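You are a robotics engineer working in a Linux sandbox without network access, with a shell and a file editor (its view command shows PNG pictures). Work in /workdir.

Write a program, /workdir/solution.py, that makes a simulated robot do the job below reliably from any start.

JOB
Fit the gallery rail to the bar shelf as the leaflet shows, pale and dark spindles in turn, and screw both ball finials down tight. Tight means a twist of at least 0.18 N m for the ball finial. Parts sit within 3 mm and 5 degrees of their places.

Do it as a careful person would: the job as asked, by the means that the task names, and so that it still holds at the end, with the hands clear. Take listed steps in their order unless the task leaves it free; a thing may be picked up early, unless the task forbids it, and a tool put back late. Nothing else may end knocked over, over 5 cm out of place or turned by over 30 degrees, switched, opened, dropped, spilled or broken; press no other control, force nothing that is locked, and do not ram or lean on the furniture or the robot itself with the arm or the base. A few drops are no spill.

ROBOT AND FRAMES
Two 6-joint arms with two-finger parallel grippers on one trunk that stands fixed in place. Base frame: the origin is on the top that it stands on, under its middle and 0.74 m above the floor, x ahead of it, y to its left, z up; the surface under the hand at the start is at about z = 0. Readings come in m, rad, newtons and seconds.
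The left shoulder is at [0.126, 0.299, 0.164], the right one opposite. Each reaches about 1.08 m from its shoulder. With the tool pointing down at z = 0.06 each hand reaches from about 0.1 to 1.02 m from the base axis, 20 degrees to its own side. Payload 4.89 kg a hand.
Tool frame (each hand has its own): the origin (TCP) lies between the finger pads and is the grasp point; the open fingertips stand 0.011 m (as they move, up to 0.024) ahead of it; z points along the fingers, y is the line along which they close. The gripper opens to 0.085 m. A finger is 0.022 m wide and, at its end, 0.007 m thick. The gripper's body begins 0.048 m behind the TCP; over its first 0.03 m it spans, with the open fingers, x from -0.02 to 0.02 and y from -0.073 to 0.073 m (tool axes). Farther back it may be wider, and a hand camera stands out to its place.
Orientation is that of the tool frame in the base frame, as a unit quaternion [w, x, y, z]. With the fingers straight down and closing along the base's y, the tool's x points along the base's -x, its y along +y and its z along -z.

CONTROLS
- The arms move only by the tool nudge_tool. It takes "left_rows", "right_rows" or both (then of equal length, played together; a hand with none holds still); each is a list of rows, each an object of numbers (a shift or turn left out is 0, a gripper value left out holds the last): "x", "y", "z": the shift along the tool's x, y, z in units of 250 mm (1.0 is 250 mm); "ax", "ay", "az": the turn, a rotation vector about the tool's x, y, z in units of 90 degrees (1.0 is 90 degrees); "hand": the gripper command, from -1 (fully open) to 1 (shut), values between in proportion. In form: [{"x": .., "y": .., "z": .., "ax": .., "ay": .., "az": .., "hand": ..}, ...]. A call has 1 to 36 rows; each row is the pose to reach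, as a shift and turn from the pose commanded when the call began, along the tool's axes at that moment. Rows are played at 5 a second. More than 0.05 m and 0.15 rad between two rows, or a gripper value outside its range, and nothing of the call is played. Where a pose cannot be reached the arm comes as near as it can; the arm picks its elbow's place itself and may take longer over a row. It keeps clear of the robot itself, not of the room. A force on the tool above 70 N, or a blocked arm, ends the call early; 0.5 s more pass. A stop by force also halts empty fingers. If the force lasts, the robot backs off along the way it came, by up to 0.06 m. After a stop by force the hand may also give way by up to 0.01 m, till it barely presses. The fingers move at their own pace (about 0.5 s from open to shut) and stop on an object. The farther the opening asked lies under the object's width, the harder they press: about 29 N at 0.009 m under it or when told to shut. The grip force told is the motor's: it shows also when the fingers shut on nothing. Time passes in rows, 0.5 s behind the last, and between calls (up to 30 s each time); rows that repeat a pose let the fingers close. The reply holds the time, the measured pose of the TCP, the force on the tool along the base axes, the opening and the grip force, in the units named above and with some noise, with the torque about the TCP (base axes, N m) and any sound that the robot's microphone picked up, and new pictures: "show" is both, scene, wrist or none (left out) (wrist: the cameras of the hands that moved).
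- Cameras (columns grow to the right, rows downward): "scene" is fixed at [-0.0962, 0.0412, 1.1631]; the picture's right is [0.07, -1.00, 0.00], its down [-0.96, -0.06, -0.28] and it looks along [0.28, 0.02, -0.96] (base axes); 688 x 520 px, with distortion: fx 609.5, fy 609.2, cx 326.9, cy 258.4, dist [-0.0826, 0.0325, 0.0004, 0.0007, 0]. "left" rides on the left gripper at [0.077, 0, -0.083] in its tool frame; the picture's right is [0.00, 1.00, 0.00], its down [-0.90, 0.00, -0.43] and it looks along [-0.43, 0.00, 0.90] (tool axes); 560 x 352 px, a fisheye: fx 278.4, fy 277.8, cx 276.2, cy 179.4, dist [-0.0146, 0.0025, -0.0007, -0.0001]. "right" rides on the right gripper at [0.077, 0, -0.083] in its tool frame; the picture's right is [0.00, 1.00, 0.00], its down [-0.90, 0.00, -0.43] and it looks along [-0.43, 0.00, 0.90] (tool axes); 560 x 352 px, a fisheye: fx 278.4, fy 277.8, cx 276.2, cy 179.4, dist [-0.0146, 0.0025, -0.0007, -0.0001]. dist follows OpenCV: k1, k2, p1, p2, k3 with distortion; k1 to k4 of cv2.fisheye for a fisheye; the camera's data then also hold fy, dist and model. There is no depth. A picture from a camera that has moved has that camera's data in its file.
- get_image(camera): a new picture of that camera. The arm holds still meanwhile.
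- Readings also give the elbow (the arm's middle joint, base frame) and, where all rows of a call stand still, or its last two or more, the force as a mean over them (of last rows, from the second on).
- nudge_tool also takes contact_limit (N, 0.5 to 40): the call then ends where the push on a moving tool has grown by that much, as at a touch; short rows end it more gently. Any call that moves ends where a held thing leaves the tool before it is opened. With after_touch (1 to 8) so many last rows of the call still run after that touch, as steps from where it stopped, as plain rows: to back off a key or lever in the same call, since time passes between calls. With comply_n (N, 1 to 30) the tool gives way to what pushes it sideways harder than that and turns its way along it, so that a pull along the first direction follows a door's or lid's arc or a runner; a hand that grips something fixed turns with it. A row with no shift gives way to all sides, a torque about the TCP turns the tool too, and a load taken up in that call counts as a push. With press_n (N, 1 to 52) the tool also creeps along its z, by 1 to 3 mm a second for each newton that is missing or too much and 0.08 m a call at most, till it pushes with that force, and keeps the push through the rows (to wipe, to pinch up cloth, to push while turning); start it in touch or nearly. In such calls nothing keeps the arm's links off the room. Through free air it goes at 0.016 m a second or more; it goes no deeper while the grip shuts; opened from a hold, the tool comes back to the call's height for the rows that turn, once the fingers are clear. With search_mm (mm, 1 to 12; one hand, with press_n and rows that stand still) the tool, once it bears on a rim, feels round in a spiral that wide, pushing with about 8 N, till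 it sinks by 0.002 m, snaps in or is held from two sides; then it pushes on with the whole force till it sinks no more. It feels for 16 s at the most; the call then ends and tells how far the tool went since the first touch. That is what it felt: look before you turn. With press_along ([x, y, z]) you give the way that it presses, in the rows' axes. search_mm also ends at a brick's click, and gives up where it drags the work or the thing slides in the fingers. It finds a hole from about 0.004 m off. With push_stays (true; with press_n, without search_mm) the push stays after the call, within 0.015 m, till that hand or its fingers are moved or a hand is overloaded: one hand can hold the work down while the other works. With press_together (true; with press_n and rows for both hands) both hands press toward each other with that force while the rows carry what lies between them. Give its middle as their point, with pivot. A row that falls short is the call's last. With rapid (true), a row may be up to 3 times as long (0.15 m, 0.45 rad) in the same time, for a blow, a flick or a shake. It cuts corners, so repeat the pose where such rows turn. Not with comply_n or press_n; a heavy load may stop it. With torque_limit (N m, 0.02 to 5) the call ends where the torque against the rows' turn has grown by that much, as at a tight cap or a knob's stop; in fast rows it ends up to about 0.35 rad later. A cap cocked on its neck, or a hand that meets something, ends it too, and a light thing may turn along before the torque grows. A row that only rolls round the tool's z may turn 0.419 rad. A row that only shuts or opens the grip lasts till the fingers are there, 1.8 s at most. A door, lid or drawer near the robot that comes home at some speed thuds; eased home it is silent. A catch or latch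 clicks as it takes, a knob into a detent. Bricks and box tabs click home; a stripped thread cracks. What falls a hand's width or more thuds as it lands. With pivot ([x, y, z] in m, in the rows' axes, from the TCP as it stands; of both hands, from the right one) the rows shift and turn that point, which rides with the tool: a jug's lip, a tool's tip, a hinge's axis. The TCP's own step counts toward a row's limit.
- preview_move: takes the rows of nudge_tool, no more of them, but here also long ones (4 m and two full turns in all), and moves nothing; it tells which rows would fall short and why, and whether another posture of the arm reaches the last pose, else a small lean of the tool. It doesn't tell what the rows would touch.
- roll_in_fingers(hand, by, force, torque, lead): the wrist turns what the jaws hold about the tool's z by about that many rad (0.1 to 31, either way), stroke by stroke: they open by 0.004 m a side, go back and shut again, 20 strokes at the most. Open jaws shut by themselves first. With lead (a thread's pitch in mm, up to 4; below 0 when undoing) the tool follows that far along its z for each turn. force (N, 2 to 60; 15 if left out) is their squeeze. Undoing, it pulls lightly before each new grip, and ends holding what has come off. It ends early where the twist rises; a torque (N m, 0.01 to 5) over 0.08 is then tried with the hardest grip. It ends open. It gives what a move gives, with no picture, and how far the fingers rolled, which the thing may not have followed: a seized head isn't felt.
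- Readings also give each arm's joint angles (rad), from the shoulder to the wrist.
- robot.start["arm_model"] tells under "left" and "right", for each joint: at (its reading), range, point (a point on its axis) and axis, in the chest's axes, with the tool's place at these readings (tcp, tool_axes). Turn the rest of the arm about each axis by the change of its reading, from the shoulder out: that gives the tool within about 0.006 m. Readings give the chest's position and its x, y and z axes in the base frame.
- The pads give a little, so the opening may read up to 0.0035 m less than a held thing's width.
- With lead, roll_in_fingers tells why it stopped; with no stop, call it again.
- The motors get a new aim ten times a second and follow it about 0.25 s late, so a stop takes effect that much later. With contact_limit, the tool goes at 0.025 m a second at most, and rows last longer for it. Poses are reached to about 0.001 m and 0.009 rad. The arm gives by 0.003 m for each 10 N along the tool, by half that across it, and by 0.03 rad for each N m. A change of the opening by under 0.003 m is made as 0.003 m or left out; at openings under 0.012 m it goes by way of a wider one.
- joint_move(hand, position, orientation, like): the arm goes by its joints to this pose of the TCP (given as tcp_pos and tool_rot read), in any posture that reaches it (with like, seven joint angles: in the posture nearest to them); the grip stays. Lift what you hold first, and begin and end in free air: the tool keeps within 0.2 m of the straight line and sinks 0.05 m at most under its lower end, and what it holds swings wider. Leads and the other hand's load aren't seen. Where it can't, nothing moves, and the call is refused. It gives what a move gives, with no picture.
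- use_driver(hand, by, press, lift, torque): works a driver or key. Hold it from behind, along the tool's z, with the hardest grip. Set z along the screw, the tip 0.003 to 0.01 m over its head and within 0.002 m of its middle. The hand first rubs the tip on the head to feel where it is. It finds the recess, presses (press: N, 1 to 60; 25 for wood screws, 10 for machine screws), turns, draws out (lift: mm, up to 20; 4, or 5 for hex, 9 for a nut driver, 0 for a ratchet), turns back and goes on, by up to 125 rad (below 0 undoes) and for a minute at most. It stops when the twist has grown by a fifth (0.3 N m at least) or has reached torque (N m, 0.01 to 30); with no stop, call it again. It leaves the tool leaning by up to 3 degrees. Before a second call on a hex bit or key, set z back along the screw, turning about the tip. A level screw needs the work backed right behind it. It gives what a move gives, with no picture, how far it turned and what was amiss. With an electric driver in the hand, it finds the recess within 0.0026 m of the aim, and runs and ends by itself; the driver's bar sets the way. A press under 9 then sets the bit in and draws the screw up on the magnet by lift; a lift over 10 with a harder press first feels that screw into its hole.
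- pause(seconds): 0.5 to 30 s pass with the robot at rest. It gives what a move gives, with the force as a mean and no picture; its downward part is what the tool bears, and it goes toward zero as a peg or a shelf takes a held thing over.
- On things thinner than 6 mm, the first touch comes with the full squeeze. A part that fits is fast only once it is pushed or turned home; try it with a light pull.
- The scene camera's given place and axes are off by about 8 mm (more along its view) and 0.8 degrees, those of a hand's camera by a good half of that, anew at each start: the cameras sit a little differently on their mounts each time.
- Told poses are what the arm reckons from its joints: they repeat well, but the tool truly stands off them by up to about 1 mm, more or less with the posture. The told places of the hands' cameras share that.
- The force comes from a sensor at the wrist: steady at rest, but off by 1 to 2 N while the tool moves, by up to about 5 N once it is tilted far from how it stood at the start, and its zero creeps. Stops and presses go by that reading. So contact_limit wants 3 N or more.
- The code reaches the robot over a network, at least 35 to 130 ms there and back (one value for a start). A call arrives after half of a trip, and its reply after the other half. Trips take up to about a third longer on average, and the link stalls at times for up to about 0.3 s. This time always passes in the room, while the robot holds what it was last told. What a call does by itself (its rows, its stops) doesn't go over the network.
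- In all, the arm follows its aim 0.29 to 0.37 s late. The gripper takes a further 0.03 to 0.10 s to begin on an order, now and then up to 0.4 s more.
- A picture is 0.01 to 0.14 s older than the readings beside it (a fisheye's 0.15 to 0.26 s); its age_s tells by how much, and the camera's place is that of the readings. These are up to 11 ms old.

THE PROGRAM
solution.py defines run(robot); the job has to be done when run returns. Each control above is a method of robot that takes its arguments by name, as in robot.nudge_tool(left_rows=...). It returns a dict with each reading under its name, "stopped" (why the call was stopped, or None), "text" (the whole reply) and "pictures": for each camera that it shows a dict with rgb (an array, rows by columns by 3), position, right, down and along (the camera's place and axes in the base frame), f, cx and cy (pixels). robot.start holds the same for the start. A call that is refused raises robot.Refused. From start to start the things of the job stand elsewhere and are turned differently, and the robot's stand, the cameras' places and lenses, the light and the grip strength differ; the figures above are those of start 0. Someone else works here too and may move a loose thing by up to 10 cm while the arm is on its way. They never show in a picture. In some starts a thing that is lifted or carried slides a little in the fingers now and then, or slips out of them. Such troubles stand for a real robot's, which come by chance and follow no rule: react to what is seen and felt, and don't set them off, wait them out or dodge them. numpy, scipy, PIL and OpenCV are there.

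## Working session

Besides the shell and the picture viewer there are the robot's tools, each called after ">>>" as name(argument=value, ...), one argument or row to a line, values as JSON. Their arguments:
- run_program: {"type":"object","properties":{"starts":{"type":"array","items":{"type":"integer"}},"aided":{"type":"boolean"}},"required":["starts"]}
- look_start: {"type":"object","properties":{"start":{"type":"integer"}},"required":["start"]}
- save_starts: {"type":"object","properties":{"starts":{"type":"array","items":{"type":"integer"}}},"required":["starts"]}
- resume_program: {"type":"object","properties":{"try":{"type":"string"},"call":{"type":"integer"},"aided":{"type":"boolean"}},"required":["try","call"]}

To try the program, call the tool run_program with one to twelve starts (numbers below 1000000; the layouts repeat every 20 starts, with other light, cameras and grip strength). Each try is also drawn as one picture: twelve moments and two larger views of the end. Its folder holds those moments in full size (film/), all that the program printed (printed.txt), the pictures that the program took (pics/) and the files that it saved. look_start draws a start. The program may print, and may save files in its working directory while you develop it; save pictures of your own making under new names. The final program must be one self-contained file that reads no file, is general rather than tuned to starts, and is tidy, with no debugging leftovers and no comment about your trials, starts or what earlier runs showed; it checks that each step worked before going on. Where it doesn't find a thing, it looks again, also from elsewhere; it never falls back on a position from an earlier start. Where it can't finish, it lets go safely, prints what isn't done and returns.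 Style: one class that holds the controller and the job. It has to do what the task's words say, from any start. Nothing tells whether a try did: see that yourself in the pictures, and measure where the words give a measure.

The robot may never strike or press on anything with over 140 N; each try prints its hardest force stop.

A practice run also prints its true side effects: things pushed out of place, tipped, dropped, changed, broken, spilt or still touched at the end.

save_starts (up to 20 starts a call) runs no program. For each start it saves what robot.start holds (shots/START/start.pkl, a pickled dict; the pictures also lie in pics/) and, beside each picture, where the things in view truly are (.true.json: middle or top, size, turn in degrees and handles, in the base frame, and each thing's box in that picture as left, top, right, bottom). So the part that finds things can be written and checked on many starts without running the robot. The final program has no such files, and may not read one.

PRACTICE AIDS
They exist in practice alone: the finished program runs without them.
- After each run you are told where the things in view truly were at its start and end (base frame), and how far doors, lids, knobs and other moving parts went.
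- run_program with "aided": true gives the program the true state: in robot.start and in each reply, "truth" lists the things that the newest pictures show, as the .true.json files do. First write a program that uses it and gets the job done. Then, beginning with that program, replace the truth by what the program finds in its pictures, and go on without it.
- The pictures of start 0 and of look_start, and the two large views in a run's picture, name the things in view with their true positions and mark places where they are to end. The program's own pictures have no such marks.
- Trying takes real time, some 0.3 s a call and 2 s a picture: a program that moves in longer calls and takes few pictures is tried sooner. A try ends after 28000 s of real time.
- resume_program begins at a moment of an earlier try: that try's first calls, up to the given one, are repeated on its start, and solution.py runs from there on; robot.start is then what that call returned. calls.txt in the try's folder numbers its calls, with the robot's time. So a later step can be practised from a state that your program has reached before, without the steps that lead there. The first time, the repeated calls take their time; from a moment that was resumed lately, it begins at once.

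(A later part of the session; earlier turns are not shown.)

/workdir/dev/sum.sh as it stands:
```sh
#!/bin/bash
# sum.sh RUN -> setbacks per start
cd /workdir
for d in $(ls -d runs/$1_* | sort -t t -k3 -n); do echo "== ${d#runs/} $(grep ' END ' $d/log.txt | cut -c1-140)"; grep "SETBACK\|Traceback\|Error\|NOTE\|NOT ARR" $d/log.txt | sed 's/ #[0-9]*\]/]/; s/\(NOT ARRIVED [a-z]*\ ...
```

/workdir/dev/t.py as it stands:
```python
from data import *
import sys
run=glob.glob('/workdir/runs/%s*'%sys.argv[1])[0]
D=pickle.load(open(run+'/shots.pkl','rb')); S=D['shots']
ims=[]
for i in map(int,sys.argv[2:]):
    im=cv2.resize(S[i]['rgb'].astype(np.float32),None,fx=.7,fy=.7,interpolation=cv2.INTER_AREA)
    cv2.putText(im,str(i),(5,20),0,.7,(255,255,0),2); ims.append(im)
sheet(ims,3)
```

>>> run_program(
  starts=[8,9,11,12,14,15,16,17,18,19,0,2],
  aided=true,
)

```text
start 8: the program ran to its end; ended at 1239 s after 430 calls; force stops 0; side effects: none; picture: runs/024_start8/film.png
truly, at the start (base frame, m): bar shelf middle [0.215, 0.044, 0.06], turned -103.0 degrees; pale spindle middle [0.24, 0.44, 0.053], turned -90.0 degrees; dark spindle middle [0.3, 0.44, 0.053], turned -90.0 degrees; pale spindle middle [0.24, 0.39, 0.053], turned -90.0 degrees; dark spindle middle [0.3, 0.39, 0.053], turned -90.0 degrees; pale spindle middle [0.24, 0.34, 0.053], turned -90.0 degrees; dark spindle middle [0.3, 0.34, 0.053], turned -90.0 degrees; pale spindle middle [0.24, 0.29, 0.053], turned -90.0 degrees; end post middle [0.232, -0.381, 0.011], turned 1.0 degrees; end post middle [0.32, -0.311, 0.039], turned 83.0 degrees; hand rail middle [0.389, 0.405, 0.021], turned -89.0 degrees; ball finial middle [0.24, -0.225, 0.026], turned -90.0 degrees; ball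 finial middle [0.367, -0.18, 0.013], turned 78.0 degrees; gallery rail leaflet middle [0.566, -0.291, 0.133], turned -93.0 degrees; rail rest middle [0.389, 0.405, 0.007], turned -89.0 degrees; spindle block middle [0.27, 0.365, 0.011], turned -90.0 degrees
truly, at the end (base frame, m): bar shelf middle [0.212, 0.045, 0.06], turned -103.0 degrees; pale spindle middle [0.188, 0.181, 0.066], turned -135.0 degrees; dark spindle middle [0.178, 0.14, 0.066], turned 150.0 degrees; pale spindle middle [0.168, 0.099, 0.066], turned 15.0 degrees; dark spindle middle [0.159, 0.058, 0.066], turned -120.0 degrees; pale spindle middle [0.149, 0.017, 0.066], turned 150.0 degrees; dark spindle middle [0.139, -0.024, 0.066], turned -75.0 degrees; pale spindle middle [0.13, -0.065, 0.066], turned -90.0 degrees; end post middle [0.198, 0.221, 0.064], turned -46.0 degrees; end post middle [0.119, -0.106, 0.064], turned 156.0 degrees; hand rail middle [0.158, 0.058, 0.101], turned -103.0 degrees; ball finial middle [0.12, -0.106, 0.125], turned -41.0 degrees; ball finial middle [0.197, 0.221, 0.125], turned -161.0 degrees
truly, parts that move: street window outer sliding window slides from 0 (shut) to 550 (open) mm: 0 at the start, 0 to 0 on the way, 0 at the end

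start 9: the program ran to its end; ended at 1298 s after 447 calls; force stops 0; side effects: none; picture: runs/024_start9/film.png
truly, at the start (base frame, m): bar shelf middle [0.205, 0.094, 0.06], turned -88.0 degrees; pale spindle middle [0.19, 0.49, 0.053], turned -90.0 degrees; dark spindle middle [0.25, 0.49, 0.053], turned -90.0 degrees; pale spindle middle [0.19, 0.44, 0.053], turned -90.0 degrees; dark spindle middle [0.25, 0.44, 0.053], turned -90.0 degrees; pale spindle middle [0.19, 0.39, 0.053], turned -90.0 degrees; dark spindle middle [0.25, 0.39, 0.053], turned -90.0 degrees; pale spindle middle [0.19, 0.34, 0.053], turned -90.0 degrees; end post middle [0.27, -0.18, 0.039], turned 9.0 degrees; end post middle [0.259, -0.267, 0.039], turned -94.0 degrees; hand rail middle [0.381, 0.412, 0.021], turned -86.0 degrees; ball finial middle [0.171, -0.155, 0.022], turned 130.0 degrees; ball finial middle [0.293, -0.143, 0.017], turned -11.0 degrees; gallery rail leaflet middle [0.503, -0.275, 0.133], turned -92.0 degrees; rail rest middle [0.381, 0.412, 0.007], turned -86.0 degrees
truly, at the end (base frame, m): bar shelf middle [0.203, 0.094, 0.06], turned -88.0 degrees; pale spindle middle [0.144, 0.218, 0.066], turned -90.0 degrees; dark spindle middle [0.148, 0.092, 0.066], turned -105.0 degrees; pale spindle middle [0.147, 0.134, 0.066], turned -15.0 degrees; dark spindle middle [0.146, 0.176, 0.066], turned -169.0 degrees; pale spindle middle [0.15, 0.05, 0.066], turned 0.0 degrees; dark spindle middle [0.151, 0.008, 0.066], turned -116.0 degrees; pale spindle middle [0.152, -0.033, 0.066], turned -93.0 degrees; end post middle [0.153, -0.076, 0.064], turned -67.0 degrees; end post middle [0.143, 0.26, 0.064], turned 146.0 degrees; hand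 rail middle [0.149, 0.093, 0.101], turned -88.0 degrees; ball finial middle [0.143, 0.26, 0.125], turned -50.0 degrees; ball finial middle [0.153, -0.076, 0.125], turned 13.0 degrees

start 11: the program ran to its end; ended at 2371 s after 920 calls; force stops 0; side effects: none; picture: runs/024_start11/film.png
truly, at the start (base frame, m): bar shelf middle [0.199, 0.089, 0.06], turned -94.0 degrees; pale spindle middle [0.192, 0.497, 0.053], turned -87.0 degrees; dark spindle middle [0.252, 0.5, 0.053], turned -87.0 degrees; pale spindle middle [0.195, 0.447, 0.053], turned -87.0 degrees; dark spindle middle [0.255, 0.45, 0.053], turned -87.0 degrees; pale spindle middle [0.198, 0.397, 0.053], turned -87.0 degrees; dark spindle middle [0.258, 0.4, 0.053], turned -87.0 degrees; pale spindle middle [0.201, 0.347, 0.053], turned -87.0 degrees; end post middle [0.252, -0.213, 0.039], turned 73.0 degrees; end post middle [0.206, -0.279, 0.039], turned -112.0 degrees; hand rail middle [0.351, 0.382, 0.021], turned -93.0 degrees; ball finial middle [0.15, -0.148, 0.015], turned 118.0 degrees; ball finial middle [0.14, -0.233, 0.017], turned 161.0 degrees; rail rest middle [0.351, 0.382, 0.007], turned -93.0 degrees; gallery rail leaflet middle [0.503, -0.287, 0.133], turned -89.0 degrees; spindle block middle [0.227, 0.424, 0.011], turned -87.0 degrees
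truly, at the end (base frame, m): bar shelf middle [0.197, 0.091, 0.06], turned -94.0 degrees; pale spindle middle [0.151, 0.22, 0.066], turned -102.0 degrees; dark spindle middle [0.142, 0.095, 0.066], turned 78.0 degrees; pale spindle middle [0.145, 0.137, 0.066], turned 3.0 degrees; dark spindle middle [0.149, 0.179, 0.066], turned 79.0 degrees; pale spindle middle [0.139, 0.053, 0.066], turned 3.0 degrees; dark spindle middle [0.136, 0.011, 0.066], turned 63.0 degrees; pale spindle middle [0.132, -0.031, 0.066], turned -72.0 degrees; end post middle [0.129, -0.073, 0.064], turned 132.0 degrees; end post middle [0.155, 0.263, 0.064], turned 127.0 degrees; hand rail middle [0.142, 0.095, 0.101], turned -94.0 degrees; ball finial middle [0.155, 0.262, 0.125], turned -94.0 degrees; ball finial middle [0.13, -0.073, 0.125], turned -150.0 degrees

start 12: the program ran to its end; ended at 1346 s after 449 calls; force stops 0; side effects: none; picture: runs/024_start12/film.png
truly, at the start (base frame, m): bar shelf middle [0.208, 0.044, 0.06], turned -89.0 degrees; pale spindle middle [0.249, 0.462, 0.053], turned -90.0 degrees; dark spindle middle [0.309, 0.462, 0.053], turned -90.0 degrees; pale spindle middle [0.249, 0.412, 0.053], turned -90.0 degrees; dark spindle middle [0.309, 0.412, 0.053], turned -90.0 degrees; pale spindle middle [0.249, 0.362, 0.053], turned -90.0 degrees; dark spindle middle [0.309, 0.362, 0.053], turned -90.0 degrees; pale spindle middle [0.249, 0.312, 0.053], turned -90.0 degrees; end post middle [0.214, -0.246, 0.039], turned 21.0 degrees; end post middle [0.342, -0.24, 0.03], turned 159.0 degrees; hand rail middle [0.432, 0.436, 0.021], turned -103.0 degrees; ball finial middle [0.184, -0.192, 0.013], turned 171.0 degrees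; ball finial middle [0.214, -0.341, 0.015], turned -131.0 degrees; gallery rail leaflet middle [0.561, -0.247, 0.133], turned -92.0 degrees; rail rest middle [0.407, 0.363, 0.007], turned -95.0 degrees; spindle block middle [0.279, 0.387, 0.011], turned -90.0 degrees
truly, at the end (base frame, m): bar shelf middle [0.205, 0.044, 0.06], turned -89.0 degrees; pale spindle middle [0.149, 0.169, 0.066], turned -45.0 degrees; dark spindle middle [0.15, 0.127, 0.066], turned 150.0 degrees; pale spindle middle [0.15, 0.085, 0.066], turned 14.0 degrees; dark spindle middle [0.15, 0.043, 0.066], turned 75.0 degrees; pale spindle middle [0.151, 0.001, 0.066], turned 30.0 degrees; dark spindle middle [0.151, -0.041, 0.066], turned 121.0 degrees; pale spindle middle [0.152, -0.083, 0.066], turned 30.0 degrees; end post middle [0.152, -0.124, 0.064], turned 81.0 degrees; end post middle [0.149, 0.211, 0.064], turned -141.0 degrees; hand rail middle [0.15, 0.043, 0.101], turned 90.0 degrees; ball finial middle [0.152, -0.125, 0.125], turned -94.0 degrees; ball finial middle [0.149, 0.211, 0.125], turned -98.0 degrees

start 14: the program ran to its end; ended at 896 s after 399 calls; force stops 0; side effects: none; picture: runs/024_start14/film.png
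truly, at the start (base frame, m): bar shelf middle [0.197, 0.098, 0.06], turned -96.0 degrees; pale spindle middle [0.193, 0.499, 0.053], turned -88.0 degrees; dark spindle middle [0.253, 0.501, 0.053], turned -88.0 degrees; pale spindle middle [0.195, 0.449, 0.053], turned -88.0 degrees; dark spindle middle [0.255, 0.451, 0.053], turned -88.0 degrees; pale spindle middle [0.197, 0.399, 0.053], turned -88.0 degrees; dark spindle middle [0.257, 0.401, 0.053], turned -88.0 degrees; pale spindle middle [0.199, 0.349, 0.053], turned -88.0 degrees; end post middle [0.148, -0.158, 0.03], turned -64.0 degrees; end post middle [0.118, -0.247, 0.011], turned 84.0 degrees; hand rail middle [0.366, 0.362, 0.021], turned -98.0 degrees; ball finial middle [0.19, -0.175, 0.026], turned -90.0 degrees; ball finial middle [0.312, -0.171, 0.013], turned 94.0 degrees; spindle block middle [0.226, 0.425, 0.011], turned -88.0 degrees; rail rest middle [0.366, 0.362, 0.007], turned -98.0 degrees; gallery rail leaflet middle [0.509, -0.296, 0.133], turned -88.0 degrees
truly, at the end (base frame, m): bar shelf middle [0.197, 0.098, 0.06], turned -96.0 degrees; pale spindle middle [0.119, 0.36, 0.008], turned 127.0 degrees; dark spindle middle [0.142, 0.103, 0.066], turned 77.0 degrees; pale spindle middle [0.146, 0.145, 0.066], turned 7.0 degrees; dark spindle middle [0.05, 0.174, 0.009], turned 137.0 degrees; pale spindle middle [0.138, 0.062, 0.066], turned 2.0 degrees; dark spindle middle [0.134, 0.02, 0.066], turned -137.0 degrees; pale spindle middle [0.129, -0.022, 0.066], turned 3.0 degrees; end post middle [0.148, -0.158, 0.03], turned -64.0 degrees; end post middle [0.118, -0.247, 0.011], turned 84.0 degrees; hand rail middle [0.366, 0.362, 0.021], turned -98.0 degrees; ball finial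 middle [0.19, -0.175, 0.026], turned -90.0 degrees; ball finial middle [0.312, -0.171, 0.013], turned 94.0 degrees
Stopped: no way was found to take the pale spindle. Not done: pale spindle, dark spindle, end post, end post, hand rail, ball finial, ball finial.

start 15: the program ran to its end; ended at 1247 s after 422 calls; force stops 0; side effects: none; picture: runs/024_start15/film.png
truly, at the start (base frame, m): bar shelf middle [0.201, 0.037, 0.06], turned -83.0 degrees; pale spindle middle [0.203, 0.447, 0.053], turned -87.0 degrees; dark spindle middle [0.263, 0.45, 0.053], turned -87.0 degrees; pale spindle middle [0.206, 0.397, 0.053], turned -87.0 degrees; dark spindle middle [0.266, 0.4, 0.053], turned -87.0 degrees; pale spindle middle [0.208, 0.347, 0.053], turned -87.0 degrees; dark spindle middle [0.268, 0.35, 0.053], turned -87.0 degrees; pale spindle middle [0.211, 0.297, 0.053], turned -87.0 degrees; end post middle [0.254, -0.386, 0.013], turned -25.0 degrees; end post middle [0.113, -0.263, 0.011], turned -91.0 degrees; hand rail middle [0.354, 0.377, 0.021], turned -96.0 degrees; ball finial middle [0.19, -0.225, 0.026], turned -90.0 degrees; ball finial middle [0.307, -0.233, 0.017], turned 0.0 degrees; rail rest middle [0.354, 0.377, 0.007], turned -96.0 degrees; gallery rail leaflet middle [0.494, -0.305, 0.133], turned -89.0 degrees; net curtain middle [0.541, 0.629, 0.67], its own corners [[0.422, 0.64, 0.17], [0.641, 0.635, 0.163], [0.663, 0.631, 1.163], [0.44, 0.628, 1.17]], 1% lying open
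truly, at the end (base frame, m): bar shelf middle [0.198, 0.041, 0.06], turned -83.0 degrees; pale spindle middle [0.128, 0.159, 0.066], turned -87.0 degrees; dark spindle middle [0.133, 0.117, 0.066], turned 138.0 degrees; pale spindle middle [0.139, 0.076, 0.066], turned -12.0 degrees; dark spindle middle [0.144, 0.034, 0.066], turned 33.0 degrees; pale spindle middle [0.149, -0.008, 0.066], turned 18.0 degrees; dark spindle middle [0.154, -0.049, 0.066], turned 137.0 degrees; pale spindle middle [0.16, -0.091, 0.066], turned 18.0 degrees; end post middle [0.123, 0.2, 0.064], turned 36.0 degrees; end post middle [0.164, -0.132, 0.064], turned -132.0 degrees; hand rail middle [0.144, 0.034, 0.101], turned -83.0 degrees; ball finial middle [0.165, -0.132, 0.125], turned -70.0 degrees; ball finial middle [0.123, 0.201, 0.125], turned 112.0 degrees

start 16: the program ran to its end; ended at 1440 s after 485 calls; force stops 0; side effects: none; picture: runs/024_start16/film.png
truly, at the start (base frame, m): bar shelf middle [0.212, 0.057, 0.06], turned -104.0 degrees; pale spindle middle [0.206, 0.499, 0.053], turned -93.0 degrees; dark spindle middle [0.266, 0.497, 0.053], turned -93.0 degrees; pale spindle middle [0.204, 0.45, 0.053], turned -93.0 degrees; dark spindle middle [0.264, 0.447, 0.053], turned -93.0 degrees; pale spindle middle [0.202, 0.4, 0.053], turned -93.0 degrees; dark spindle middle [0.262, 0.397, 0.053], turned -93.0 degrees; pale spindle middle [0.199, 0.35, 0.053], turned -93.0 degrees; end post middle [0.221, -0.207, 0.039], turned -173.0 degrees; end post middle [0.185, -0.299, 0.03], turned -111.0 degrees; hand rail middle [0.379, 0.363, 0.017], turned 84.0 degrees; ball finial middle [0.197, -0.157, 0.022], turned -27.0 degrees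; ball finial middle [0.088, -0.212, 0.013], turned -23.0 degrees; net curtain middle [0.541, 0.679, 0.67], its own corners [[0.423, 0.696, 0.17], [0.641, 0.685, 0.164], [0.663, 0.681, 1.163], [0.44, 0.678, 1.17]], 1% lying open; rail rest middle [0.356, 0.374, 0.007], turned -84.0 degrees
truly, at the end (base frame, m): bar shelf middle [0.211, 0.061, 0.06], turned -105.0 degrees; pale spindle middle [0.189, 0.197, 0.066], turned 177.0 degrees; dark spindle middle [0.179, 0.156, 0.066], turned -108.0 degrees; pale spindle middle [0.168, 0.115, 0.066], turned -3.0 degrees; dark spindle middle [0.158, 0.075, 0.066], turned 117.0 degrees; pale spindle middle [0.147, 0.034, 0.066], turned -4.0 degrees; dark spindle middle [0.137, -0.006, 0.066], turned 41.0 degrees; pale spindle middle [0.126, -0.047, 0.066], turned -108.0 degrees; end post middle [0.115, -0.088, 0.064], turned -120.0 degrees; end post middle [0.199, 0.238, 0.064], turned -55.0 degrees; hand rail middle [0.158, 0.075, 0.101], turned 75.0 degrees; ball finial middle [0.115, -0.087, 0.125], turned 34.0 degrees; ball finial middle [0.2, 0.238, 0.125], turned 109.0 degrees

start 17: the program ran to its end; ended at 2486 s after 1086 calls; force stops 0; side effects: gr finial1 on the floor; picture: runs/024_start17/film.png
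truly, at the start (base frame, m): bar shelf middle [0.225, 0.047, 0.06], turned -89.0 degrees; pale spindle middle [0.24, 0.44, 0.053], turned -90.0 degrees; dark spindle middle [0.3, 0.44, 0.053], turned -90.0 degrees; pale spindle middle [0.24, 0.39, 0.053], turned -90.0 degrees; dark spindle middle [0.3, 0.39, 0.053], turned -90.0 degrees; pale spindle middle [0.24, 0.34, 0.053], turned -90.0 degrees; dark spindle middle [0.3, 0.34, 0.053], turned -90.0 degrees; pale spindle middle [0.24, 0.29, 0.053], turned -90.0 degrees; end post middle [0.327, -0.193, 0.039], turned 103.0 degrees; end post middle [0.367, -0.275, 0.011], turned -90.0 degrees; hand rail middle [0.435, 0.338, 0.02], turned -109.0 degrees; ball finial middle [0.24, -0.164, 0.016], turned 90.0 degrees; ball finial middle [0.274, -0.367, 0.013], turned -119.0 degrees; gallery rail leaflet middle [0.548, -0.309, 0.133], turned -88.0 degrees; rail rest middle [0.416, 0.319, 0.007], turned -95.0 degrees; spindle block middle [0.27, 0.365, 0.011], turned -90.0 degrees
truly, at the end (base frame, m): bar shelf middle [0.224, 0.049, 0.06], turned -90.0 degrees; pale spindle middle [0.168, 0.175, 0.066], turned -31.0 degrees; dark spindle middle [0.169, 0.049, 0.066], turned 134.0 degrees; pale spindle middle [0.169, 0.091, 0.066], turned -105.0 degrees; dark spindle middle [0.169, 0.133, 0.066], turned -57.0 degrees; pale spindle middle [0.169, 0.007, 0.066], turned -61.0 degrees; dark spindle middle [0.169, -0.035, 0.066], turned 135.0 degrees; pale spindle middle [0.169, -0.078, 0.066], turned 168.0 degrees; end post middle [0.169, -0.119, 0.064], turned 139.0 degrees; end post middle [0.169, 0.216, 0.064], turned 39.0 degrees; hand rail middle [0.169, 0.049, 0.101], turned -90.0 degrees; ball finial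 middle [0.169, -0.119, 0.125], turned 18.0 degrees
Stopped: no loose ball finial was found. Not done: ball finial.

start 18: the program ran to its end; ended at 1256 s after 432 calls; force stops 0; side effects: none; picture: runs/024_start18/film.png
truly, at the start (base frame, m): bar shelf middle [0.228, 0.041, 0.06], turned -91.0 degrees; pale spindle middle [0.253, 0.447, 0.053], turned -91.0 degrees; dark spindle middle [0.313, 0.445, 0.053], turned -91.0 degrees; pale spindle middle [0.252, 0.397, 0.053], turned -91.0 degrees; dark spindle middle [0.312, 0.395, 0.053], turned -91.0 degrees; pale spindle middle [0.251, 0.347, 0.053], turned -91.0 degrees; dark spindle middle [0.311, 0.345, 0.053], turned -91.0 degrees; pale spindle middle [0.25, 0.297, 0.053], turned -91.0 degrees; end post middle [0.368, -0.167, 0.011], turned -15.0 degrees; end post middle [0.251, -0.215, 0.039], turned -28.0 degrees; hand rail middle [0.425, 0.408, 0.017], turned 103.0 degrees; ball finial middle [0.237, -0.289, 0.022], turned 131.0 degrees; ball finial middle [0.32, -0.35, 0.013], turned -96.0 degrees; rail rest middle [0.395, 0.375, 0.007], turned -91.0 degrees; gallery rail leaflet middle [0.557, -0.349, 0.133], turned -89.0 degrees; spindle block middle [0.281, 0.371, 0.011], turned -91.0 degrees
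truly, at the end (base frame, m): bar shelf middle [0.227, 0.041, 0.06], turned -92.0 degrees; pale spindle middle [0.173, 0.084, 0.066], turned 134.0 degrees; dark spindle middle [0.172, 0.042, 0.066], turned -77.0 degrees; pale spindle middle [0.171, 0.0, 0.066], turned -92.0 degrees; dark spindle middle [0.17, -0.042, 0.066], turned 119.0 degrees; pale spindle middle [0.169, -0.084, 0.066], turned 163.0 degrees; end post middle [0.168, -0.126, 0.064], turned 12.0 degrees; hand rail middle [0.172, 0.042, 0.101], turned 88.0 degrees; ball finial middle [0.176, 0.21, 0.125], turned -42.0 degrees; ball finial middle [0.167, -0.126, 0.125], turned -23.0 degrees

start 19: the program ran to its end; ended at 1425 s after 483 calls; force stops 0; side effects: none; picture: runs/024_start19/film.png
truly, at the start (base frame, m): bar shelf middle [0.185, 0.036, 0.06], turned -90.0 degrees; pale spindle middle [0.196, 0.462, 0.053], turned -89.0 degrees; dark spindle middle [0.256, 0.463, 0.053], turned -89.0 degrees; pale spindle middle [0.197, 0.412, 0.053], turned -89.0 degrees; dark spindle middle [0.257, 0.413, 0.053], turned -89.0 degrees; pale spindle middle [0.199, 0.362, 0.053], turned -89.0 degrees; dark spindle middle [0.259, 0.363, 0.053], turned -89.0 degrees; pale spindle middle [0.2, 0.312, 0.053], turned -89.0 degrees; end post middle [0.254, -0.197, 0.039], turned 145.0 degrees; end post middle [0.319, -0.277, 0.011], turned -90.0 degrees; hand rail middle [0.372, 0.361, 0.021], turned -89.0 degrees; ball finial middle [0.17, -0.205, 0.022], turned 91.0 degrees; ball finial middle [0.19, -0.31, 0.022], turned -46.0 degrees; rail rest middle [0.372, 0.361, 0.007], turned -89.0 degrees; gallery rail leaflet middle [0.495, -0.347, 0.133], turned -91.0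 degrees; spindle block middle [0.228, 0.387, 0.011], turned -89.0 degrees
truly, at the end (base frame, m): bar shelf middle [0.184, 0.036, 0.06], turned -90.0 degrees; pale spindle middle [0.128, 0.162, 0.066], turned -104.0 degrees; dark spindle middle [0.128, 0.12, 0.066], turned -82.0 degrees; pale spindle middle [0.129, 0.078, 0.066], turned 1.0 degrees; dark spindle middle [0.128, 0.036, 0.066], turned -74.0 degrees; pale spindle middle [0.129, -0.006, 0.066], turned 32.0 degrees; dark spindle middle [0.129, -0.048, 0.066], turned -149.0 degrees; pale spindle middle [0.129, -0.09, 0.066], turned 46.0 degrees; end post middle [0.129, -0.132, 0.064], turned 179.0 degrees; end post middle [0.128, 0.204, 0.064], turned -1.0 degrees; hand rail middle [0.129, 0.036, 0.101], turned -90.0 degrees; ball finial middle [0.129, -0.132, 0.125], turned 44.0 degrees; ball finial middle [0.128, 0.204, 0.125], turned -45.0 degrees

start 0: the program ran to its end; ended at 1168 s after 394 calls; force stops 0; side effects: none; picture: runs/024_start0/film.png
truly, at the start (base frame, m): bar shelf middle [0.251, 0.053, 0.06], turned -94.0 degrees; pale spindle middle [0.19, 0.49, 0.053], turned -90.0 degrees; dark spindle middle [0.25, 0.49, 0.053], turned -90.0 degrees; pale spindle middle [0.19, 0.44, 0.053], turned -90.0 degrees; dark spindle middle [0.25, 0.44, 0.053], turned -90.0 degrees; pale spindle middle [0.19, 0.39, 0.053], turned -90.0 degrees; dark spindle middle [0.25, 0.39, 0.053], turned -90.0 degrees; pale spindle middle [0.19, 0.34, 0.053], turned -90.0 degrees; end post middle [0.212, -0.265, 0.039], turned 110.0 degrees; end post middle [0.248, -0.212, 0.039], turned -115.0 degrees; hand rail middle [0.387, 0.366, 0.017], turned -100.0 degrees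; ball finial middle [0.18, -0.155, 0.022], turned 64.0 degrees; ball finial middle [0.139, -0.274, 0.017], turned -156.0 degrees; gallery rail leaflet middle [0.507, -0.291, 0.133], turned -87.0 degrees; rail rest middle [0.348, 0.372, 0.007], turned -82.0 degrees; spindle block middle [0.22, 0.415, 0.011], turned -90.0 degrees
truly, at the end (base frame, m): bar shelf middle [0.249, 0.056, 0.06], turned -94.0 degrees; pale spindle middle [0.204, 0.185, 0.066], turned -90.0 degrees; dark spindle middle [0.201, 0.144, 0.066], turned -105.0 degrees; pale spindle middle [0.198, 0.102, 0.066], turned -15.0 degrees; dark spindle middle [0.195, 0.06, 0.066], turned 104.0 degrees; pale spindle middle [0.192, 0.018, 0.066], turned -16.0 degrees; dark spindle middle [0.188, -0.024, 0.066], turned -105.0 degrees; pale spindle middle [0.185, -0.065, 0.066], turned -76.0 degrees; end post middle [0.208, 0.228, 0.064], turned -147.0 degrees; end post middle [0.181, -0.108, 0.064], turned -70.0 degrees; hand rail middle [0.194, 0.06, 0.101], turned -95.0 degrees; ball finial middle [0.208, 0.228, 0.125], turned 175.0 degrees; ball finial middle [0.181, -0.107, 0.125], turned -108.0 degrees

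start 2: the program ran to its end; ended at 1490 s after 585 calls; force stops 0; side effects: none; picture: runs/024_start2/film.png
truly, at the start (base frame, m): bar shelf middle [0.182, 0.046, 0.06], turned -93.0 degrees; pale spindle middle [0.209, 0.453, 0.053], turned -93.0 degrees; dark spindle middle [0.269, 0.449, 0.053], turned -93.0 degrees; pale spindle middle [0.206, 0.403, 0.053], turned -93.0 degrees; dark spindle middle [0.266, 0.399, 0.053], turned -93.0 degrees; pale spindle middle [0.203, 0.353, 0.053], turned -93.0 degrees; dark spindle middle [0.263, 0.349, 0.053], turned -93.0 degrees; pale spindle middle [0.2, 0.303, 0.053], turned -93.0 degrees; end post middle [0.317, -0.32, 0.011], turned -98.0 degrees; end post middle [0.147, -0.319, 0.03], turned -116.0 degrees; hand rail middle [0.354, 0.383, 0.021], turned -90.0 degrees; ball finial middle [0.147, -0.173, 0.013], turned 118.0 degrees; ball finial middle [0.243, -0.174, 0.017], turned 107.0 degrees; gallery rail leaflet middle [0.508, -0.335, 0.133], turned -94.0 degrees; rail rest middle [0.354, 0.383, 0.007], turned -90.0 degrees; net curtain middle [0.541, 0.629, 0.67], its own corners [[0.422, 0.64, 0.17], [0.641, 0.635, 0.163], [0.663, 0.631, 1.163], [0.44, 0.628, 1.17]], 1% lying open
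truly, at the end (base frame, m): bar shelf middle [0.182, 0.047, 0.06], turned -93.0 degrees; pale spindle middle [0.133, 0.176, 0.066], turned -94.0 degrees; dark spindle middle [0.131, 0.134, 0.066], turned -62.0 degrees; pale spindle middle [0.129, 0.091, 0.066], turned -9.0 degrees; dark spindle middle [0.127, 0.049, 0.066], turned -94.0 degrees; pale spindle middle [0.125, 0.007, 0.066], turned -94.0 degrees; dark spindle middle [0.123, -0.034, 0.066], turned 131.0 degrees; pale spindle middle [0.12, -0.076, 0.066], turned 26.0 degrees; end post middle [0.135, 0.217, 0.064], turned -121.0 degrees; end post middle [0.119, -0.118, 0.064], turned -137.0 degrees; hand rail middle [0.126, 0.05, 0.101], turned -93.0 degrees; ball finial middle [0.147, -0.173, 0.013], turned 118.0 degrees; ball finial middle [0.118, -0.118, 0.125], turned 49.0 degrees
Stopped: the fingers stopped 10 mm short of the ball finial. Not done: ball finial.
```

```bash
cd /workdir
dev/sum.sh 024 100
```

```text
== 024_start0 [394 1168 #116] END [('b', 2, np.True_), ('b', 3, np.True_)]
== 024_start2 [585 1490 #180] END [('e', 4, True), ('e', 3, True), ('b', 2, np.True_), ('b', 15, False)]
  230 NOTE left hand out of reach, approached as far as the arm can: row 5 (row 5: the arm would meet  x2
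  231 SETBACK the fingers stopped 34 mm short of the end post 
  243 SETBACK the fingers stopped 36 mm short of the end post 
  254 NOTE left hand out of reach, approached as far as the arm can: row 4 (row 4: the arm would meet  
  255 SETBACK the fingers stopped 39 mm short of the end post 
  430 SETBACK the fingers stopped 8 mm short of the ball finial x4
  441 SETBACK the fingers stopped 11 mm short of the ball finial 
  452 SETBACK the fingers stopped 7 mm short of the ball finial x5
  476 SETBACK the fingers stopped 10 mm short of the ball finial x3
  571 SETBACK the fingers stopped 6 mm short of the ball finial 
== 024_start8 [430 1239 #126] END [('e', 3, True), ('b', 2, np.True_), ('b', 3, np.True_)]
== 024_start9 [447 1298 #128] END [('d', 2, True), ('b', 2, np.True_), ('b', 3, np.True_)]
  185 SETBACK the part slipped from the fingers 
== 024_start11 [920 2371 #332] END [('d', 2, True), ('d', 12, True), ('b', 2, np.True_), ('b', 4, np.True_)]
  217 SETBACK the spindle did not find its hole 
  267 SETBACK the dark spindle was not where it had been 
  308 SETBACK no loose dark spindle was found x10
== 024_start12 [449 1346 #125] END [('b', 4, np.True_), ('b', 4, np.True_)]
== 024_start14 [399 896 #119] END [('p', 15, np.False_), ('d', 2, True), ('d', 1, np.False_), ('e', 0, False), ('e', 0, False), ('h', 0, False), ('b', 0, F
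  217 SETBACK the spindle did not find its hole 
  304 SETBACK no way was found to take the pale spindle x11
  322 SETBACK the fingers stopped 14 mm short of the pale spindle 
  334 SETBACK the fingers stopped 15 mm short of the pale spindle 
== 024_start15 [422 1247 #121] END [('e', 2, True), ('e', 3, True), ('b', 2, np.True_), ('b', 2, np.True_)]
  279 SETBACK the end post could not be set down 
== 024_start16 [485 1440 #137] END [('b', 4, np.True_), ('b', 5, np.True_)]
  400 SETBACK the left arm was stopped on its way: stopped in row 24 (left hand): the held thing left  
== 024_start17 [1086 2486 #422] END [('d', 2, True), ('d', 2, True), ('e', 3, True), ('b', 5, np.True_), ('b', 15, False)]
  172 SETBACK the right arm was stopped on its way: stopped in row 10 (right hand): the held thing lef 
  310 SETBACK the left arm was stopped on its way: stopped in row 17 (left hand): the held thing left  
  418 NOTE heard: thud x2
  418 SETBACK the left arm was stopped on its way: stopped in row 29 (left hand): the held thing left  
  528 NOT ARRIVED right 
  542 SETBACK no loose ball finial was found x14
== 024_start18 [432 1256 #123] END [('e', 2, True), ('b', 3, np.True_), ('b', 3, np.True_)]
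== 024_start19 [483 1425 #137] END [('e', 3, True), ('b', 3, np.True_), ('b', 5, np.True_)]
  417 SETBACK the part slipped from the fingers 
```

```bash
cd /workdir; for s in 14 11; do f=runs/024_start$s/log.txt; n=$(grep -n "did not find" $f | head -1 | cut -d: -f1); sed -n "$((n-39)),$((n+14))p" $f | grep -v "seat \(pale\|dark\)\|rejected" | cut -c1-120 | awk '/hop/{h++; if(h>6 && h%4) next} {print}'; echo; done
```

```text
[167 354 #51] STEP dark spindle -0.0 1
[173 367 #54]   found dark spindle [256.8 451.1  53.2] t0 m0.68 err[1.8 0.1 0.2] tilt 0
[173 367 #54] move right lean -12 open 32 cost 0.2/0.4 to seat [142.7 102.7  65.1] t0
[175 374 #55]   still 0.63
[177 378 #55]   gripped 0.0144 [-0.5 -0.4 -1. ] [ 1.1 -0.7  0.5]
[180 384 #56] shelf 0.97 [-0.3 -2.9  0. ] 0.03
[183 387 #56]   lined up [ 0.1 -0.6 31.9] 0.2
[184 391 #56]   sank [12.6 -1.4 10.8] [ 0.4 -0.7 -0.7]
[187 394 #56]   lined up [ 0.7 -0.5 12.7] 0.2
[188 396 #56]   hop [-0.3  0.5] [-0.5  0.4  9.8] [ 0.2 -0.9  6.2]
[189 398 #56]   hop [-0.3 -0.5] [-0.8 -0.   9.9] [ 0.3 -1.5  6.2]
[190 400 #56]   hop [0.7 0.5] [0.3 0.6 9.8] [-0.2 -1.1  5.6]
[191 402 #56]   hop [-0.3 -1.5] [-0.5 -0.8  9.7] [-0.2 -0.9  4.1]
[192 404 #56]   hop [-0.3  1.5] [-0.5  1.6  9.7] [ 0.1 -1.   3.8]
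[193 406 #56]   hop [ 0.7 -0.5] [ 1.1 -0.4  9.6] [1.1 0.  5.6]
[195 410 #56]   hop [-0.3 -2.5] [-0.9 -2.6  9.7] [ 0.3 -1.3  5.8]
[199 418 #56]   hop [-0.3  3.5] [-0.2  3.4  9.6] [ 1.  -1.2  4.2]
[203 425 #56]   hop [-0.3 -4.5] [-0.6 -4.8  9.4] [ 0.2 -1.3  3.7]
[207 433 #56]   hop [1.7 0.5] [1.8 0.1 9.3] [-0.3 -1.2  2.6]
[211 441 #56]   hop [-1.3 -1.5] [-1.2 -1.8  9.3] [ 0.7 -1.   4.3]
[215 449 #56]   hop [-1.3  1.5] [-1.2  0.9  8.8] [-0.2 -1.6  4.2]
[217 453 #56] SETBACK the spindle did not find its hole
[217 453 #56] STEP dark spindle -0.0 2
[221 466 #56]   set down [-0.3 -0.5 -6.3] [ 1.9 -1.1 -0.8]
[230 488 #59]   found dark spindle [255.  500.9  51.5] t0 m0.75 err[ 1.  -0.1 -1.5] tilt 0
[230 488 #59] move right lean -12 open 32 cost 0.4/0.6 to seat [142.4  99.7  65.1] t0
[232 496 #60]   still 0.68
[234 501 #60]   gripped 0.0144 [ 0.5 -0.2  0. ] [-0.7 -0.4  1.3]
[238 512 #61] shelf 0.82 [0.5 2.7 0. ] 0.04
[239 513 #61]   lined up [-0.5  0.  31.7] 0.5
[240 517 #61]   sank [11.3 -1.1  8.9] [-0.1  0.1  0.8]
[241 518 #61]   lined up [ 0.3 -0.1 13.3] 0.5
[243 522 #61]   sank [0.6 0.3 0.2] [-1.  -1.4  6.3]
[247 532 #62] shelf 0.94 [0.1 0.6 0. ] -0.15

[169 356 #51] STEP dark spindle -0.0 1
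[175 368 #54]   found dark spindle [254.4 450.7  54.5] t0 m0.66 err[-0.6  0.7  1.5] tilt 0
[175 368 #54] move right lean -12 open 32 cost 0.2/0.4 to seat [144.7  92.6  66. ] t0
[177 376 #55]   still 0.62
[179 381 #55]   gripped 0.0143 [-0.8  0.2  1.3] [ 1.3 -0.1 -0.3]
[182 386 #56] shelf 0.88 [-1.1 -1.3  0. ] -0.02
[183 388 #56]   lined up [-0.2  0.3 32. ] 0.2
[184 391 #56]   sank [11.6  0.1 11.2] [-0.5  0.1  1.2]
[187 395 #56]   lined up [ 1.1  0.3 12.4] 0.2
[188 397 #56]   hop [0.1 0.3] [-0.6  1.1  8.8] [-0.7  0.8  3.2]
[189 399 #56]   hop [ 0.1 -0.7] [-0.5 -0.4  9.6] [-1.  -0.5  5. ]
[190 401 #56]   hop [0.1 1.3] [-0.4  1.8  8.9] [0.6 0.1 3. ]
[191 403 #56]   hop [ 0.1 -1.7] [-0.4 -1.1  9.7] [-1.7 -0.5  5. ]
[192 405 #56]   hop [-0.9  0.3] [-1.8  0.7  9.8] [-0.7 -0.4  4. ]
[193 406 #56]   hop [0.1 2.3] [-0.3  2.6  8.8] [-0.9  0.   3.2]
[195 410 #56]   hop [ 0.1 -2.7] [-0.1 -2.2  9.7] [-1.1  0.2  3.7]
[199 418 #56]   hop [-0.9  1.3] [-2.   1.6  9.6] [-0.6 -1.   4.9]
[203 426 #56]   hop [-0.9 -1.7] [-1.3 -1.4  9.6] [-1.4 -0.2  2.9]
[207 434 #56]   hop [ 1.1 -1.7] [ 0.4 -1.4  9.8] [-2.1 -0.6  3.1]
[211 442 #56]   hop [-0.9 -2.7] [-1.8 -2.6  9.5] [-1.6  0.2  3.2]
[215 449 #56]   hop [ 0.1 -6.7] [-0.7 -6.3  9.2] [-0.7  0.4  3.9]
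[217 453 #56] SETBACK the spindle did not find its hole
[217 453 #56] STEP dark spindle -0.0 2
[221 467 #56]   set down [-0.1  0.1 -3.3] [-0.4  0.6  0.6]
[230 488 #59]   found dark spindle [251.2 500.7  52.9] t0 m0.67 err[-0.8  0.7 -0.1] tilt 0
[230 488 #59] move right lean -12 open 32 cost 0.5/0.7 to seat [143.6  91.3  66. ] t0
[232 496 #60]   still 0.65
[234 501 #60]   gripped 0.0143 [-0.7 -0.3  1. ] [-0.7 -0.2  1.4]
[238 512 #61] shelf 0.74 [0.3 1.5 0. ] 0.22
[241 516 #61]   lined up [ 1.2  0.4 32. ] 0.2
[242 519 #61]   sank [13.  -0.   9.5] [0.8 0.7 0.1]
[243 520 #61]   lined up [-0.3 -0.1 13.3] 0.2
[245 525 #61]   sank [-0.   0.1  0.1] [ 0.  -1.6  5. ]
[249 534 #62] shelf 0.95 [ 0.5 -0.2  0. ] -0.22
```

```bash
cd /workdir; for s in 14 11; do f=runs/024_start$s/log.txt; n=$(grep -n "did not find" $f | head -1 | cut -d: -f1); sed -n "$((n+15)),$((n+62))p" $f | grep -v "rejected\|lined up\|still" | cut -c1-120 | awk '/hop/{h++; if(h>3 && h%4) next} {print}' | head -34; echo; done; cd dev; python t.py 024_start14 50 55 60; cp ../v/a.png ../v/b.png;  python t.py 024_start11 50 55 60; python -c "
import cv2,numpy as np
cv2.imwrite('../v/a.png',np.vstack([cv2.imread('../v/b.png'),cv2.imread('../v/a.png')]))"
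```

```text
[247 532 #62]   seat pale spindle 0.042 0.62 0
[247 532 #62]   seat pale spindle -0.042 0.44 0
[247 532 #62]   seat pale spindle -0.126 0.34 0
[247 532 #62]   seat dark spindle 0.084 0.53 0
[247 532 #62]   seat dark spindle -0.0 0.38 0
[253 542 #65]   closer 0.5
[253 542 #65] STEP dark spindle -0.084 1
[259 558 #68]   found dark spindle [394.9  57.7   7. ] t94 m0.54 err[ 0.9 -1.3 -2. ] tilt 92
[259 558 #68] move right lean -55 open 32 cost 0.9/1.8 to seat [151.4 186.6  65.1] t0
[263 570 #69]   gripped 0.0147 [ 1.2 -1.5 -0.6] [ 0.2 -0.1 -0.5]
[266 577 #70] shelf 0.93 [ 0.5 -0.1  0. ] 0.25
[268 582 #70]   sank [11.6 -1.2 10.3] [-1.5  1.3 -0.8]
[270 585 #70]   hop [-0.3 -0.4] [-0.2 -0.1  9.8] [-0.5  0.3  7.5]
[271 587 #70]   hop [0.7 0.6] [0.9 0.7 9.6] [-1.4  0.6  7. ]
[272 589 #70]   hop [ 0.7 -0.4] [0.9 0.  9.5] [-1.6 -0.3  5.5]
[273 591 #70]   hop [-1.3  0.6] [-1.3  0.9  9.5] [-0.6 -0.3  6.6]
[275 595 #70]   sank [ 2.  -0.3  0.3] [-2.  -0.1  5.4]
[279 601 #71] shelf 0.91 [-0.6  0.4  0. ] -0.2
[279 601 #71]   seat pale spindle 0.126 0.74 0
[279 601 #71]   seat pale spindle 0.042 0.68 0
[279 601 #71]   seat pale spindle -0.042 0.55 0
[279 601 #71]   seat pale spindle -0.126 -0.01 0
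[285 609 #74]   closer -0.0
[285 609 #74]   seat dark spindle 0.084 0.58 0
[285 609 #74]   seat dark spindle -0.0 0.48 0
[285 609 #74]   seat dark spindle -0.084 0.0 0
[292 624 #77]   closer -0.0
[298 637 #80]   found pale spindle [120.3 359.7   9.8] t94 m0.82 err[ 1.3 -0.3  1.8] tilt 92
[298 637 #80]   found dark spindle [ 49.9 173.2   5.5] t94 m0.68 err[-0.1 -0.8 -3.5] tilt 92
[298 637 #80] STEP pale spindle -0.126 2
[304 651 #83]   found pale spindle [120.5 359.6   9.8] t93 m0.87 err[ 1.5 -0.4  1.8] tilt 92
[304 651 #83] SETBACK no way was found to take the pale spindle
[304 651 #83] STEP pale spindle -0.126 3
[311 668 #86]   found pale spindle [120.5 360.    9.6] t92 m0.87 err[ 1.5 -0.   1.6] tilt 92

[249 534 #62]   seat pale spindle 0.042 0.7 0
[249 534 #62]   seat pale spindle -0.042 0.52 0
[249 534 #62]   seat pale spindle -0.126 0.46 0
[249 534 #62]   seat dark spindle 0.084 0.46 0
[249 534 #62]   seat dark spindle -0.0 0.33 0
[255 544 #65]   closer 0.46
[255 544 #65] STEP dark spindle -0.084 1
[267 563 #71] SETBACK the dark spindle was not where it had been
[267 563 #71] STEP dark spindle -0.084 2
[274 577 #74]   found ball finial [ 148.6 -149.4   13.7] t121 m0.84 err[-1.4 -1.4 -1.3] tilt 117
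[286 597 #80]   found hand rail [349.2 382.5  20.7] t1 m0.78 err[-1.8  0.5 -0.3] tilt 0
[293 614 #83]   found end post [ 251.9 -213.1   40.2] t0 m0.93 err[-0.1 -0.1  1.2] tilt 0
[293 614 #83]   found end post [ 205.5 -279.3   40.7] t0 m0.88 err[-0.5 -0.3  1.7] tilt 0
[293 614 #83]   found ball finial [ 140.5 -232.4   17.7] t0 m0.88 err[0.5 0.6 0.7] tilt 0
[293 614 #83]   found ball finial [ 149.1 -148.5   13.1] t125 m0.87 err[-0.9 -0.5 -1.9] tilt 117
[302 638 #87]   found hand rail [349.7 381.8  21.4] t0 m1.00 err[-1.3 -0.2  0.4] tilt 0
[308 651 #90]   found ball finial [ 148.6 -149.8   12.9] t120 m0.86 err[-1.4 -1.8 -2.1] tilt 117
[308 651 #90] SETBACK no loose dark spindle was found
[308 651 #90] STEP dark spindle -0.084 3
[321 672 #96]   found hand rail [349.8 381.9  21.4] t0 m0.83 err[-1.2 -0.1  0.4] tilt 0
[328 689 #99]   found end post [ 251.8 -213.2   39.8] t0 m0.94 err[-0.2 -0.2  0.8] tilt 0
[328 689 #99]   found end post [ 205.4 -279.3   40.4] t0 m0.86 err[-0.6 -0.3  1.4] tilt 0
[328 689 #99]   found ball finial [ 140.4 -232.3   17.8] t0 m0.88 err[0.4 0.7 0.8] tilt 0
[328 689 #99]   found ball finial [ 149.1 -148.4   13.3] t123 m0.87 err[-0.9 -0.4 -1.7] tilt 117
[337 714 #103]   found hand rail [349.8 381.6  21.5] t0 m1.00 err[-1.2 -0.4  0.5] tilt 0
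[343 727 #106]   found ball finial [ 148.5 -149.9   12.6] t121 m0.85 err[-1.5 -1.9 -2.4] tilt 117
[349 739 #109] SETBACK no loose dark spindle was found
[349 739 #109] STEP dark spindle -0.084 4
[356 748 #112]   found hand rail [349.6 382.2  20.9] t1 m0.75 err[-1.4  0.2 -0.1] tilt 0
[363 765 #115]   found end post [ 251.9 -213.2   40.2] t0 m0.93 err[-0.1 -0.2  1.2] tilt 0
[363 765 #115]   found end post [ 205.6 -279.4   40.6] t0 m0.87 err[-0.4 -0.4  1.6] tilt 0
[363 765 #115]   found ball finial [ 140.3 -232.4   17.6] t0 m0.88 err[0.3 0.6 0.6] tilt 0
[363 765 #115]   found ball finial [ 149.1 -148.5   13.2] t123 m0.85 err[-0.9 -0.5 -1.8] tilt 117
[372 789 #119]   found hand rail [349.7 381.6  21.6] t0 m1.00 err[-1.3 -0.4  0.6] tilt 0
```

View /workdir/v/a.png

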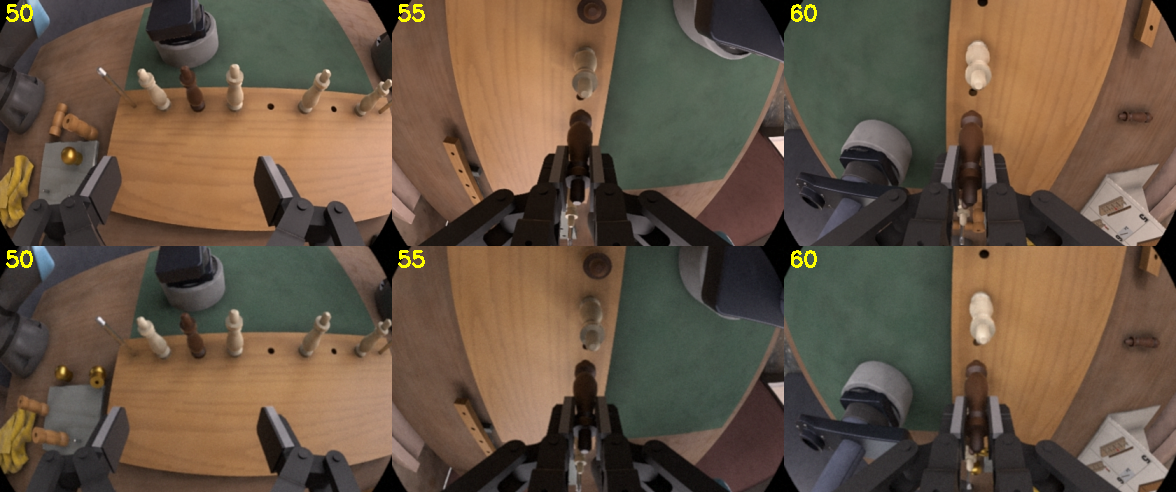

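```bash
cd /workdir; sed -n '263,279p' runs/024_start14/allcalls.txt | cut -c1-230; cd dev; python t.py 024_start14 68 69 70
```

```text
263 569.8 nudge_tool right 1 {} [365.6  57.   26. ] [ 1.2 -1.5 -0.6] [20. 11. 11.] 0.0147 [  56.3   31.2  123.2  178.6  120.8 -131.5] None []
264 571.7 nudge_tool right 6 {} [365.6  56.8  97.3] [ 1.4 -1.7 -0.9] [21. 10. 10.] 0.0147 [  56.3   21.3  121.8  167.4  120.7 -131.5] None []
265 577.1 nudge_tool right 23 {} [172.6 186.5 133. ] [-1.4  0.8 -1.2] [-7. -4. 27.] 0.0147 [  51.5   35.1   81.3   74.2   50.1 -144.4] None []
266 577.1 get_image right 0 {} [172.6 186.5 133. ] [-1.4  0.8 -1.2] [-7. -4. 27.] 0.0147 [  51.5   35.1   81.3   74.2   50.1 -144.4] None []
267 578.6 nudge_tool right 3 {} [184.6 186.  124.6] [-1.4  0.8 -1.7] [-7.  3. 26.] 0.0147 [  50.7   36.2   80.6   74.2   50.7 -145.2] None []
268 581.9 nudge_tool right 15 {'contact_limit': 3} [184.2 185.7 103.4] [-1.5  1.3 -0.8] [-9.  8. 29.] 0.0144 [  50.7   37.6   81.8   76.7   50.7 -145.3] stopped in row 13 (right hand): the force on the tool changed by as much as w
269 583.3 nudge_tool right 3 {} [172.3 186.5 106.6] [-0.6  0.6 -1.7] [-6. 11. 23.] 0.0144 [  51.5   36.7   82.8   77.4   50.1 -144.4] None []
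270 585.2 nudge_tool right 6 {} [172.9 186.8 103. ] [-0.5  0.3  7.5] [-11.  32.  29.] 0.0144 [  51.4   37.2   82.8   77.4   49.9 -144.8] None []
271 587.2 nudge_tool right 6 {} [174.  187.6 102.8] [-1.4  0.6  7. ] [-11.  19.  33.] 0.0144 [  51.4   37.3   82.5   77.3   49.9 -144.8] None []
272 589.1 nudge_tool right 6 {} [173.9 186.9 102.8] [-1.6 -0.3  5.5] [-5. 17. 22.] 0.0144 [  51.4   37.3   82.6   77.3   50.  -144.8] None []
273 591.0 nudge_tool right 6 {} [171.7 187.7 102.8] [-0.6 -0.3  6.6] [-5. 25. 20.] 0.0144 [  51.6   37.2   82.7   77.6   49.9 -144.6] None []
274 593.0 nudge_tool right 6 {} [174.7 186.6 100.2] [-1.6  0.7 -2. ] [-8.  5. 24.] 0.0144 [  51.4   37.3   82.9   77.9   50.2 -144.6] None []
275 594.9 nudge_tool right 6 {'contact_limit': 8} [175.  186.6  93.6] [-2.  -0.1  5.4] [-15.  13.  27.] 0.0144 [  51.4   37.9   83.    78.4   50.1 -144.7] None []
276 596.5 nudge_tool right 1 {} [175.1 186.6  93.5] [-1.4  0.6 -1.2] [-9. -2. 24.] 0.0243 [  51.3   37.9   83.    78.4   50.1 -144.7] None []
277 598.2 nudge_tool right 5 {} [174.9 186.4 141.9] [-1.3  0.7 -1.8] [-8.  5. 24.] 0.0243 [  51.3   34.7   80.5   72.9   50.1 -144.6] None []
278 600.8 nudge_tool right 9 {} [157.8 157.3 175.3] [-0.4 -0.2 -2.2] [8. 2. 3.] 0.0851 [  58.9   10.   109.8  127.9   70.7 -121.4] None []
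279 600.8 get_image right 0 {} [157.8 157.3 175.3] [-0.4 -0.2 -2.2] [8. 2. 3.] 0.0851 [  58.9   10.   109.8  127.9   70.7 -121.4] None []
```

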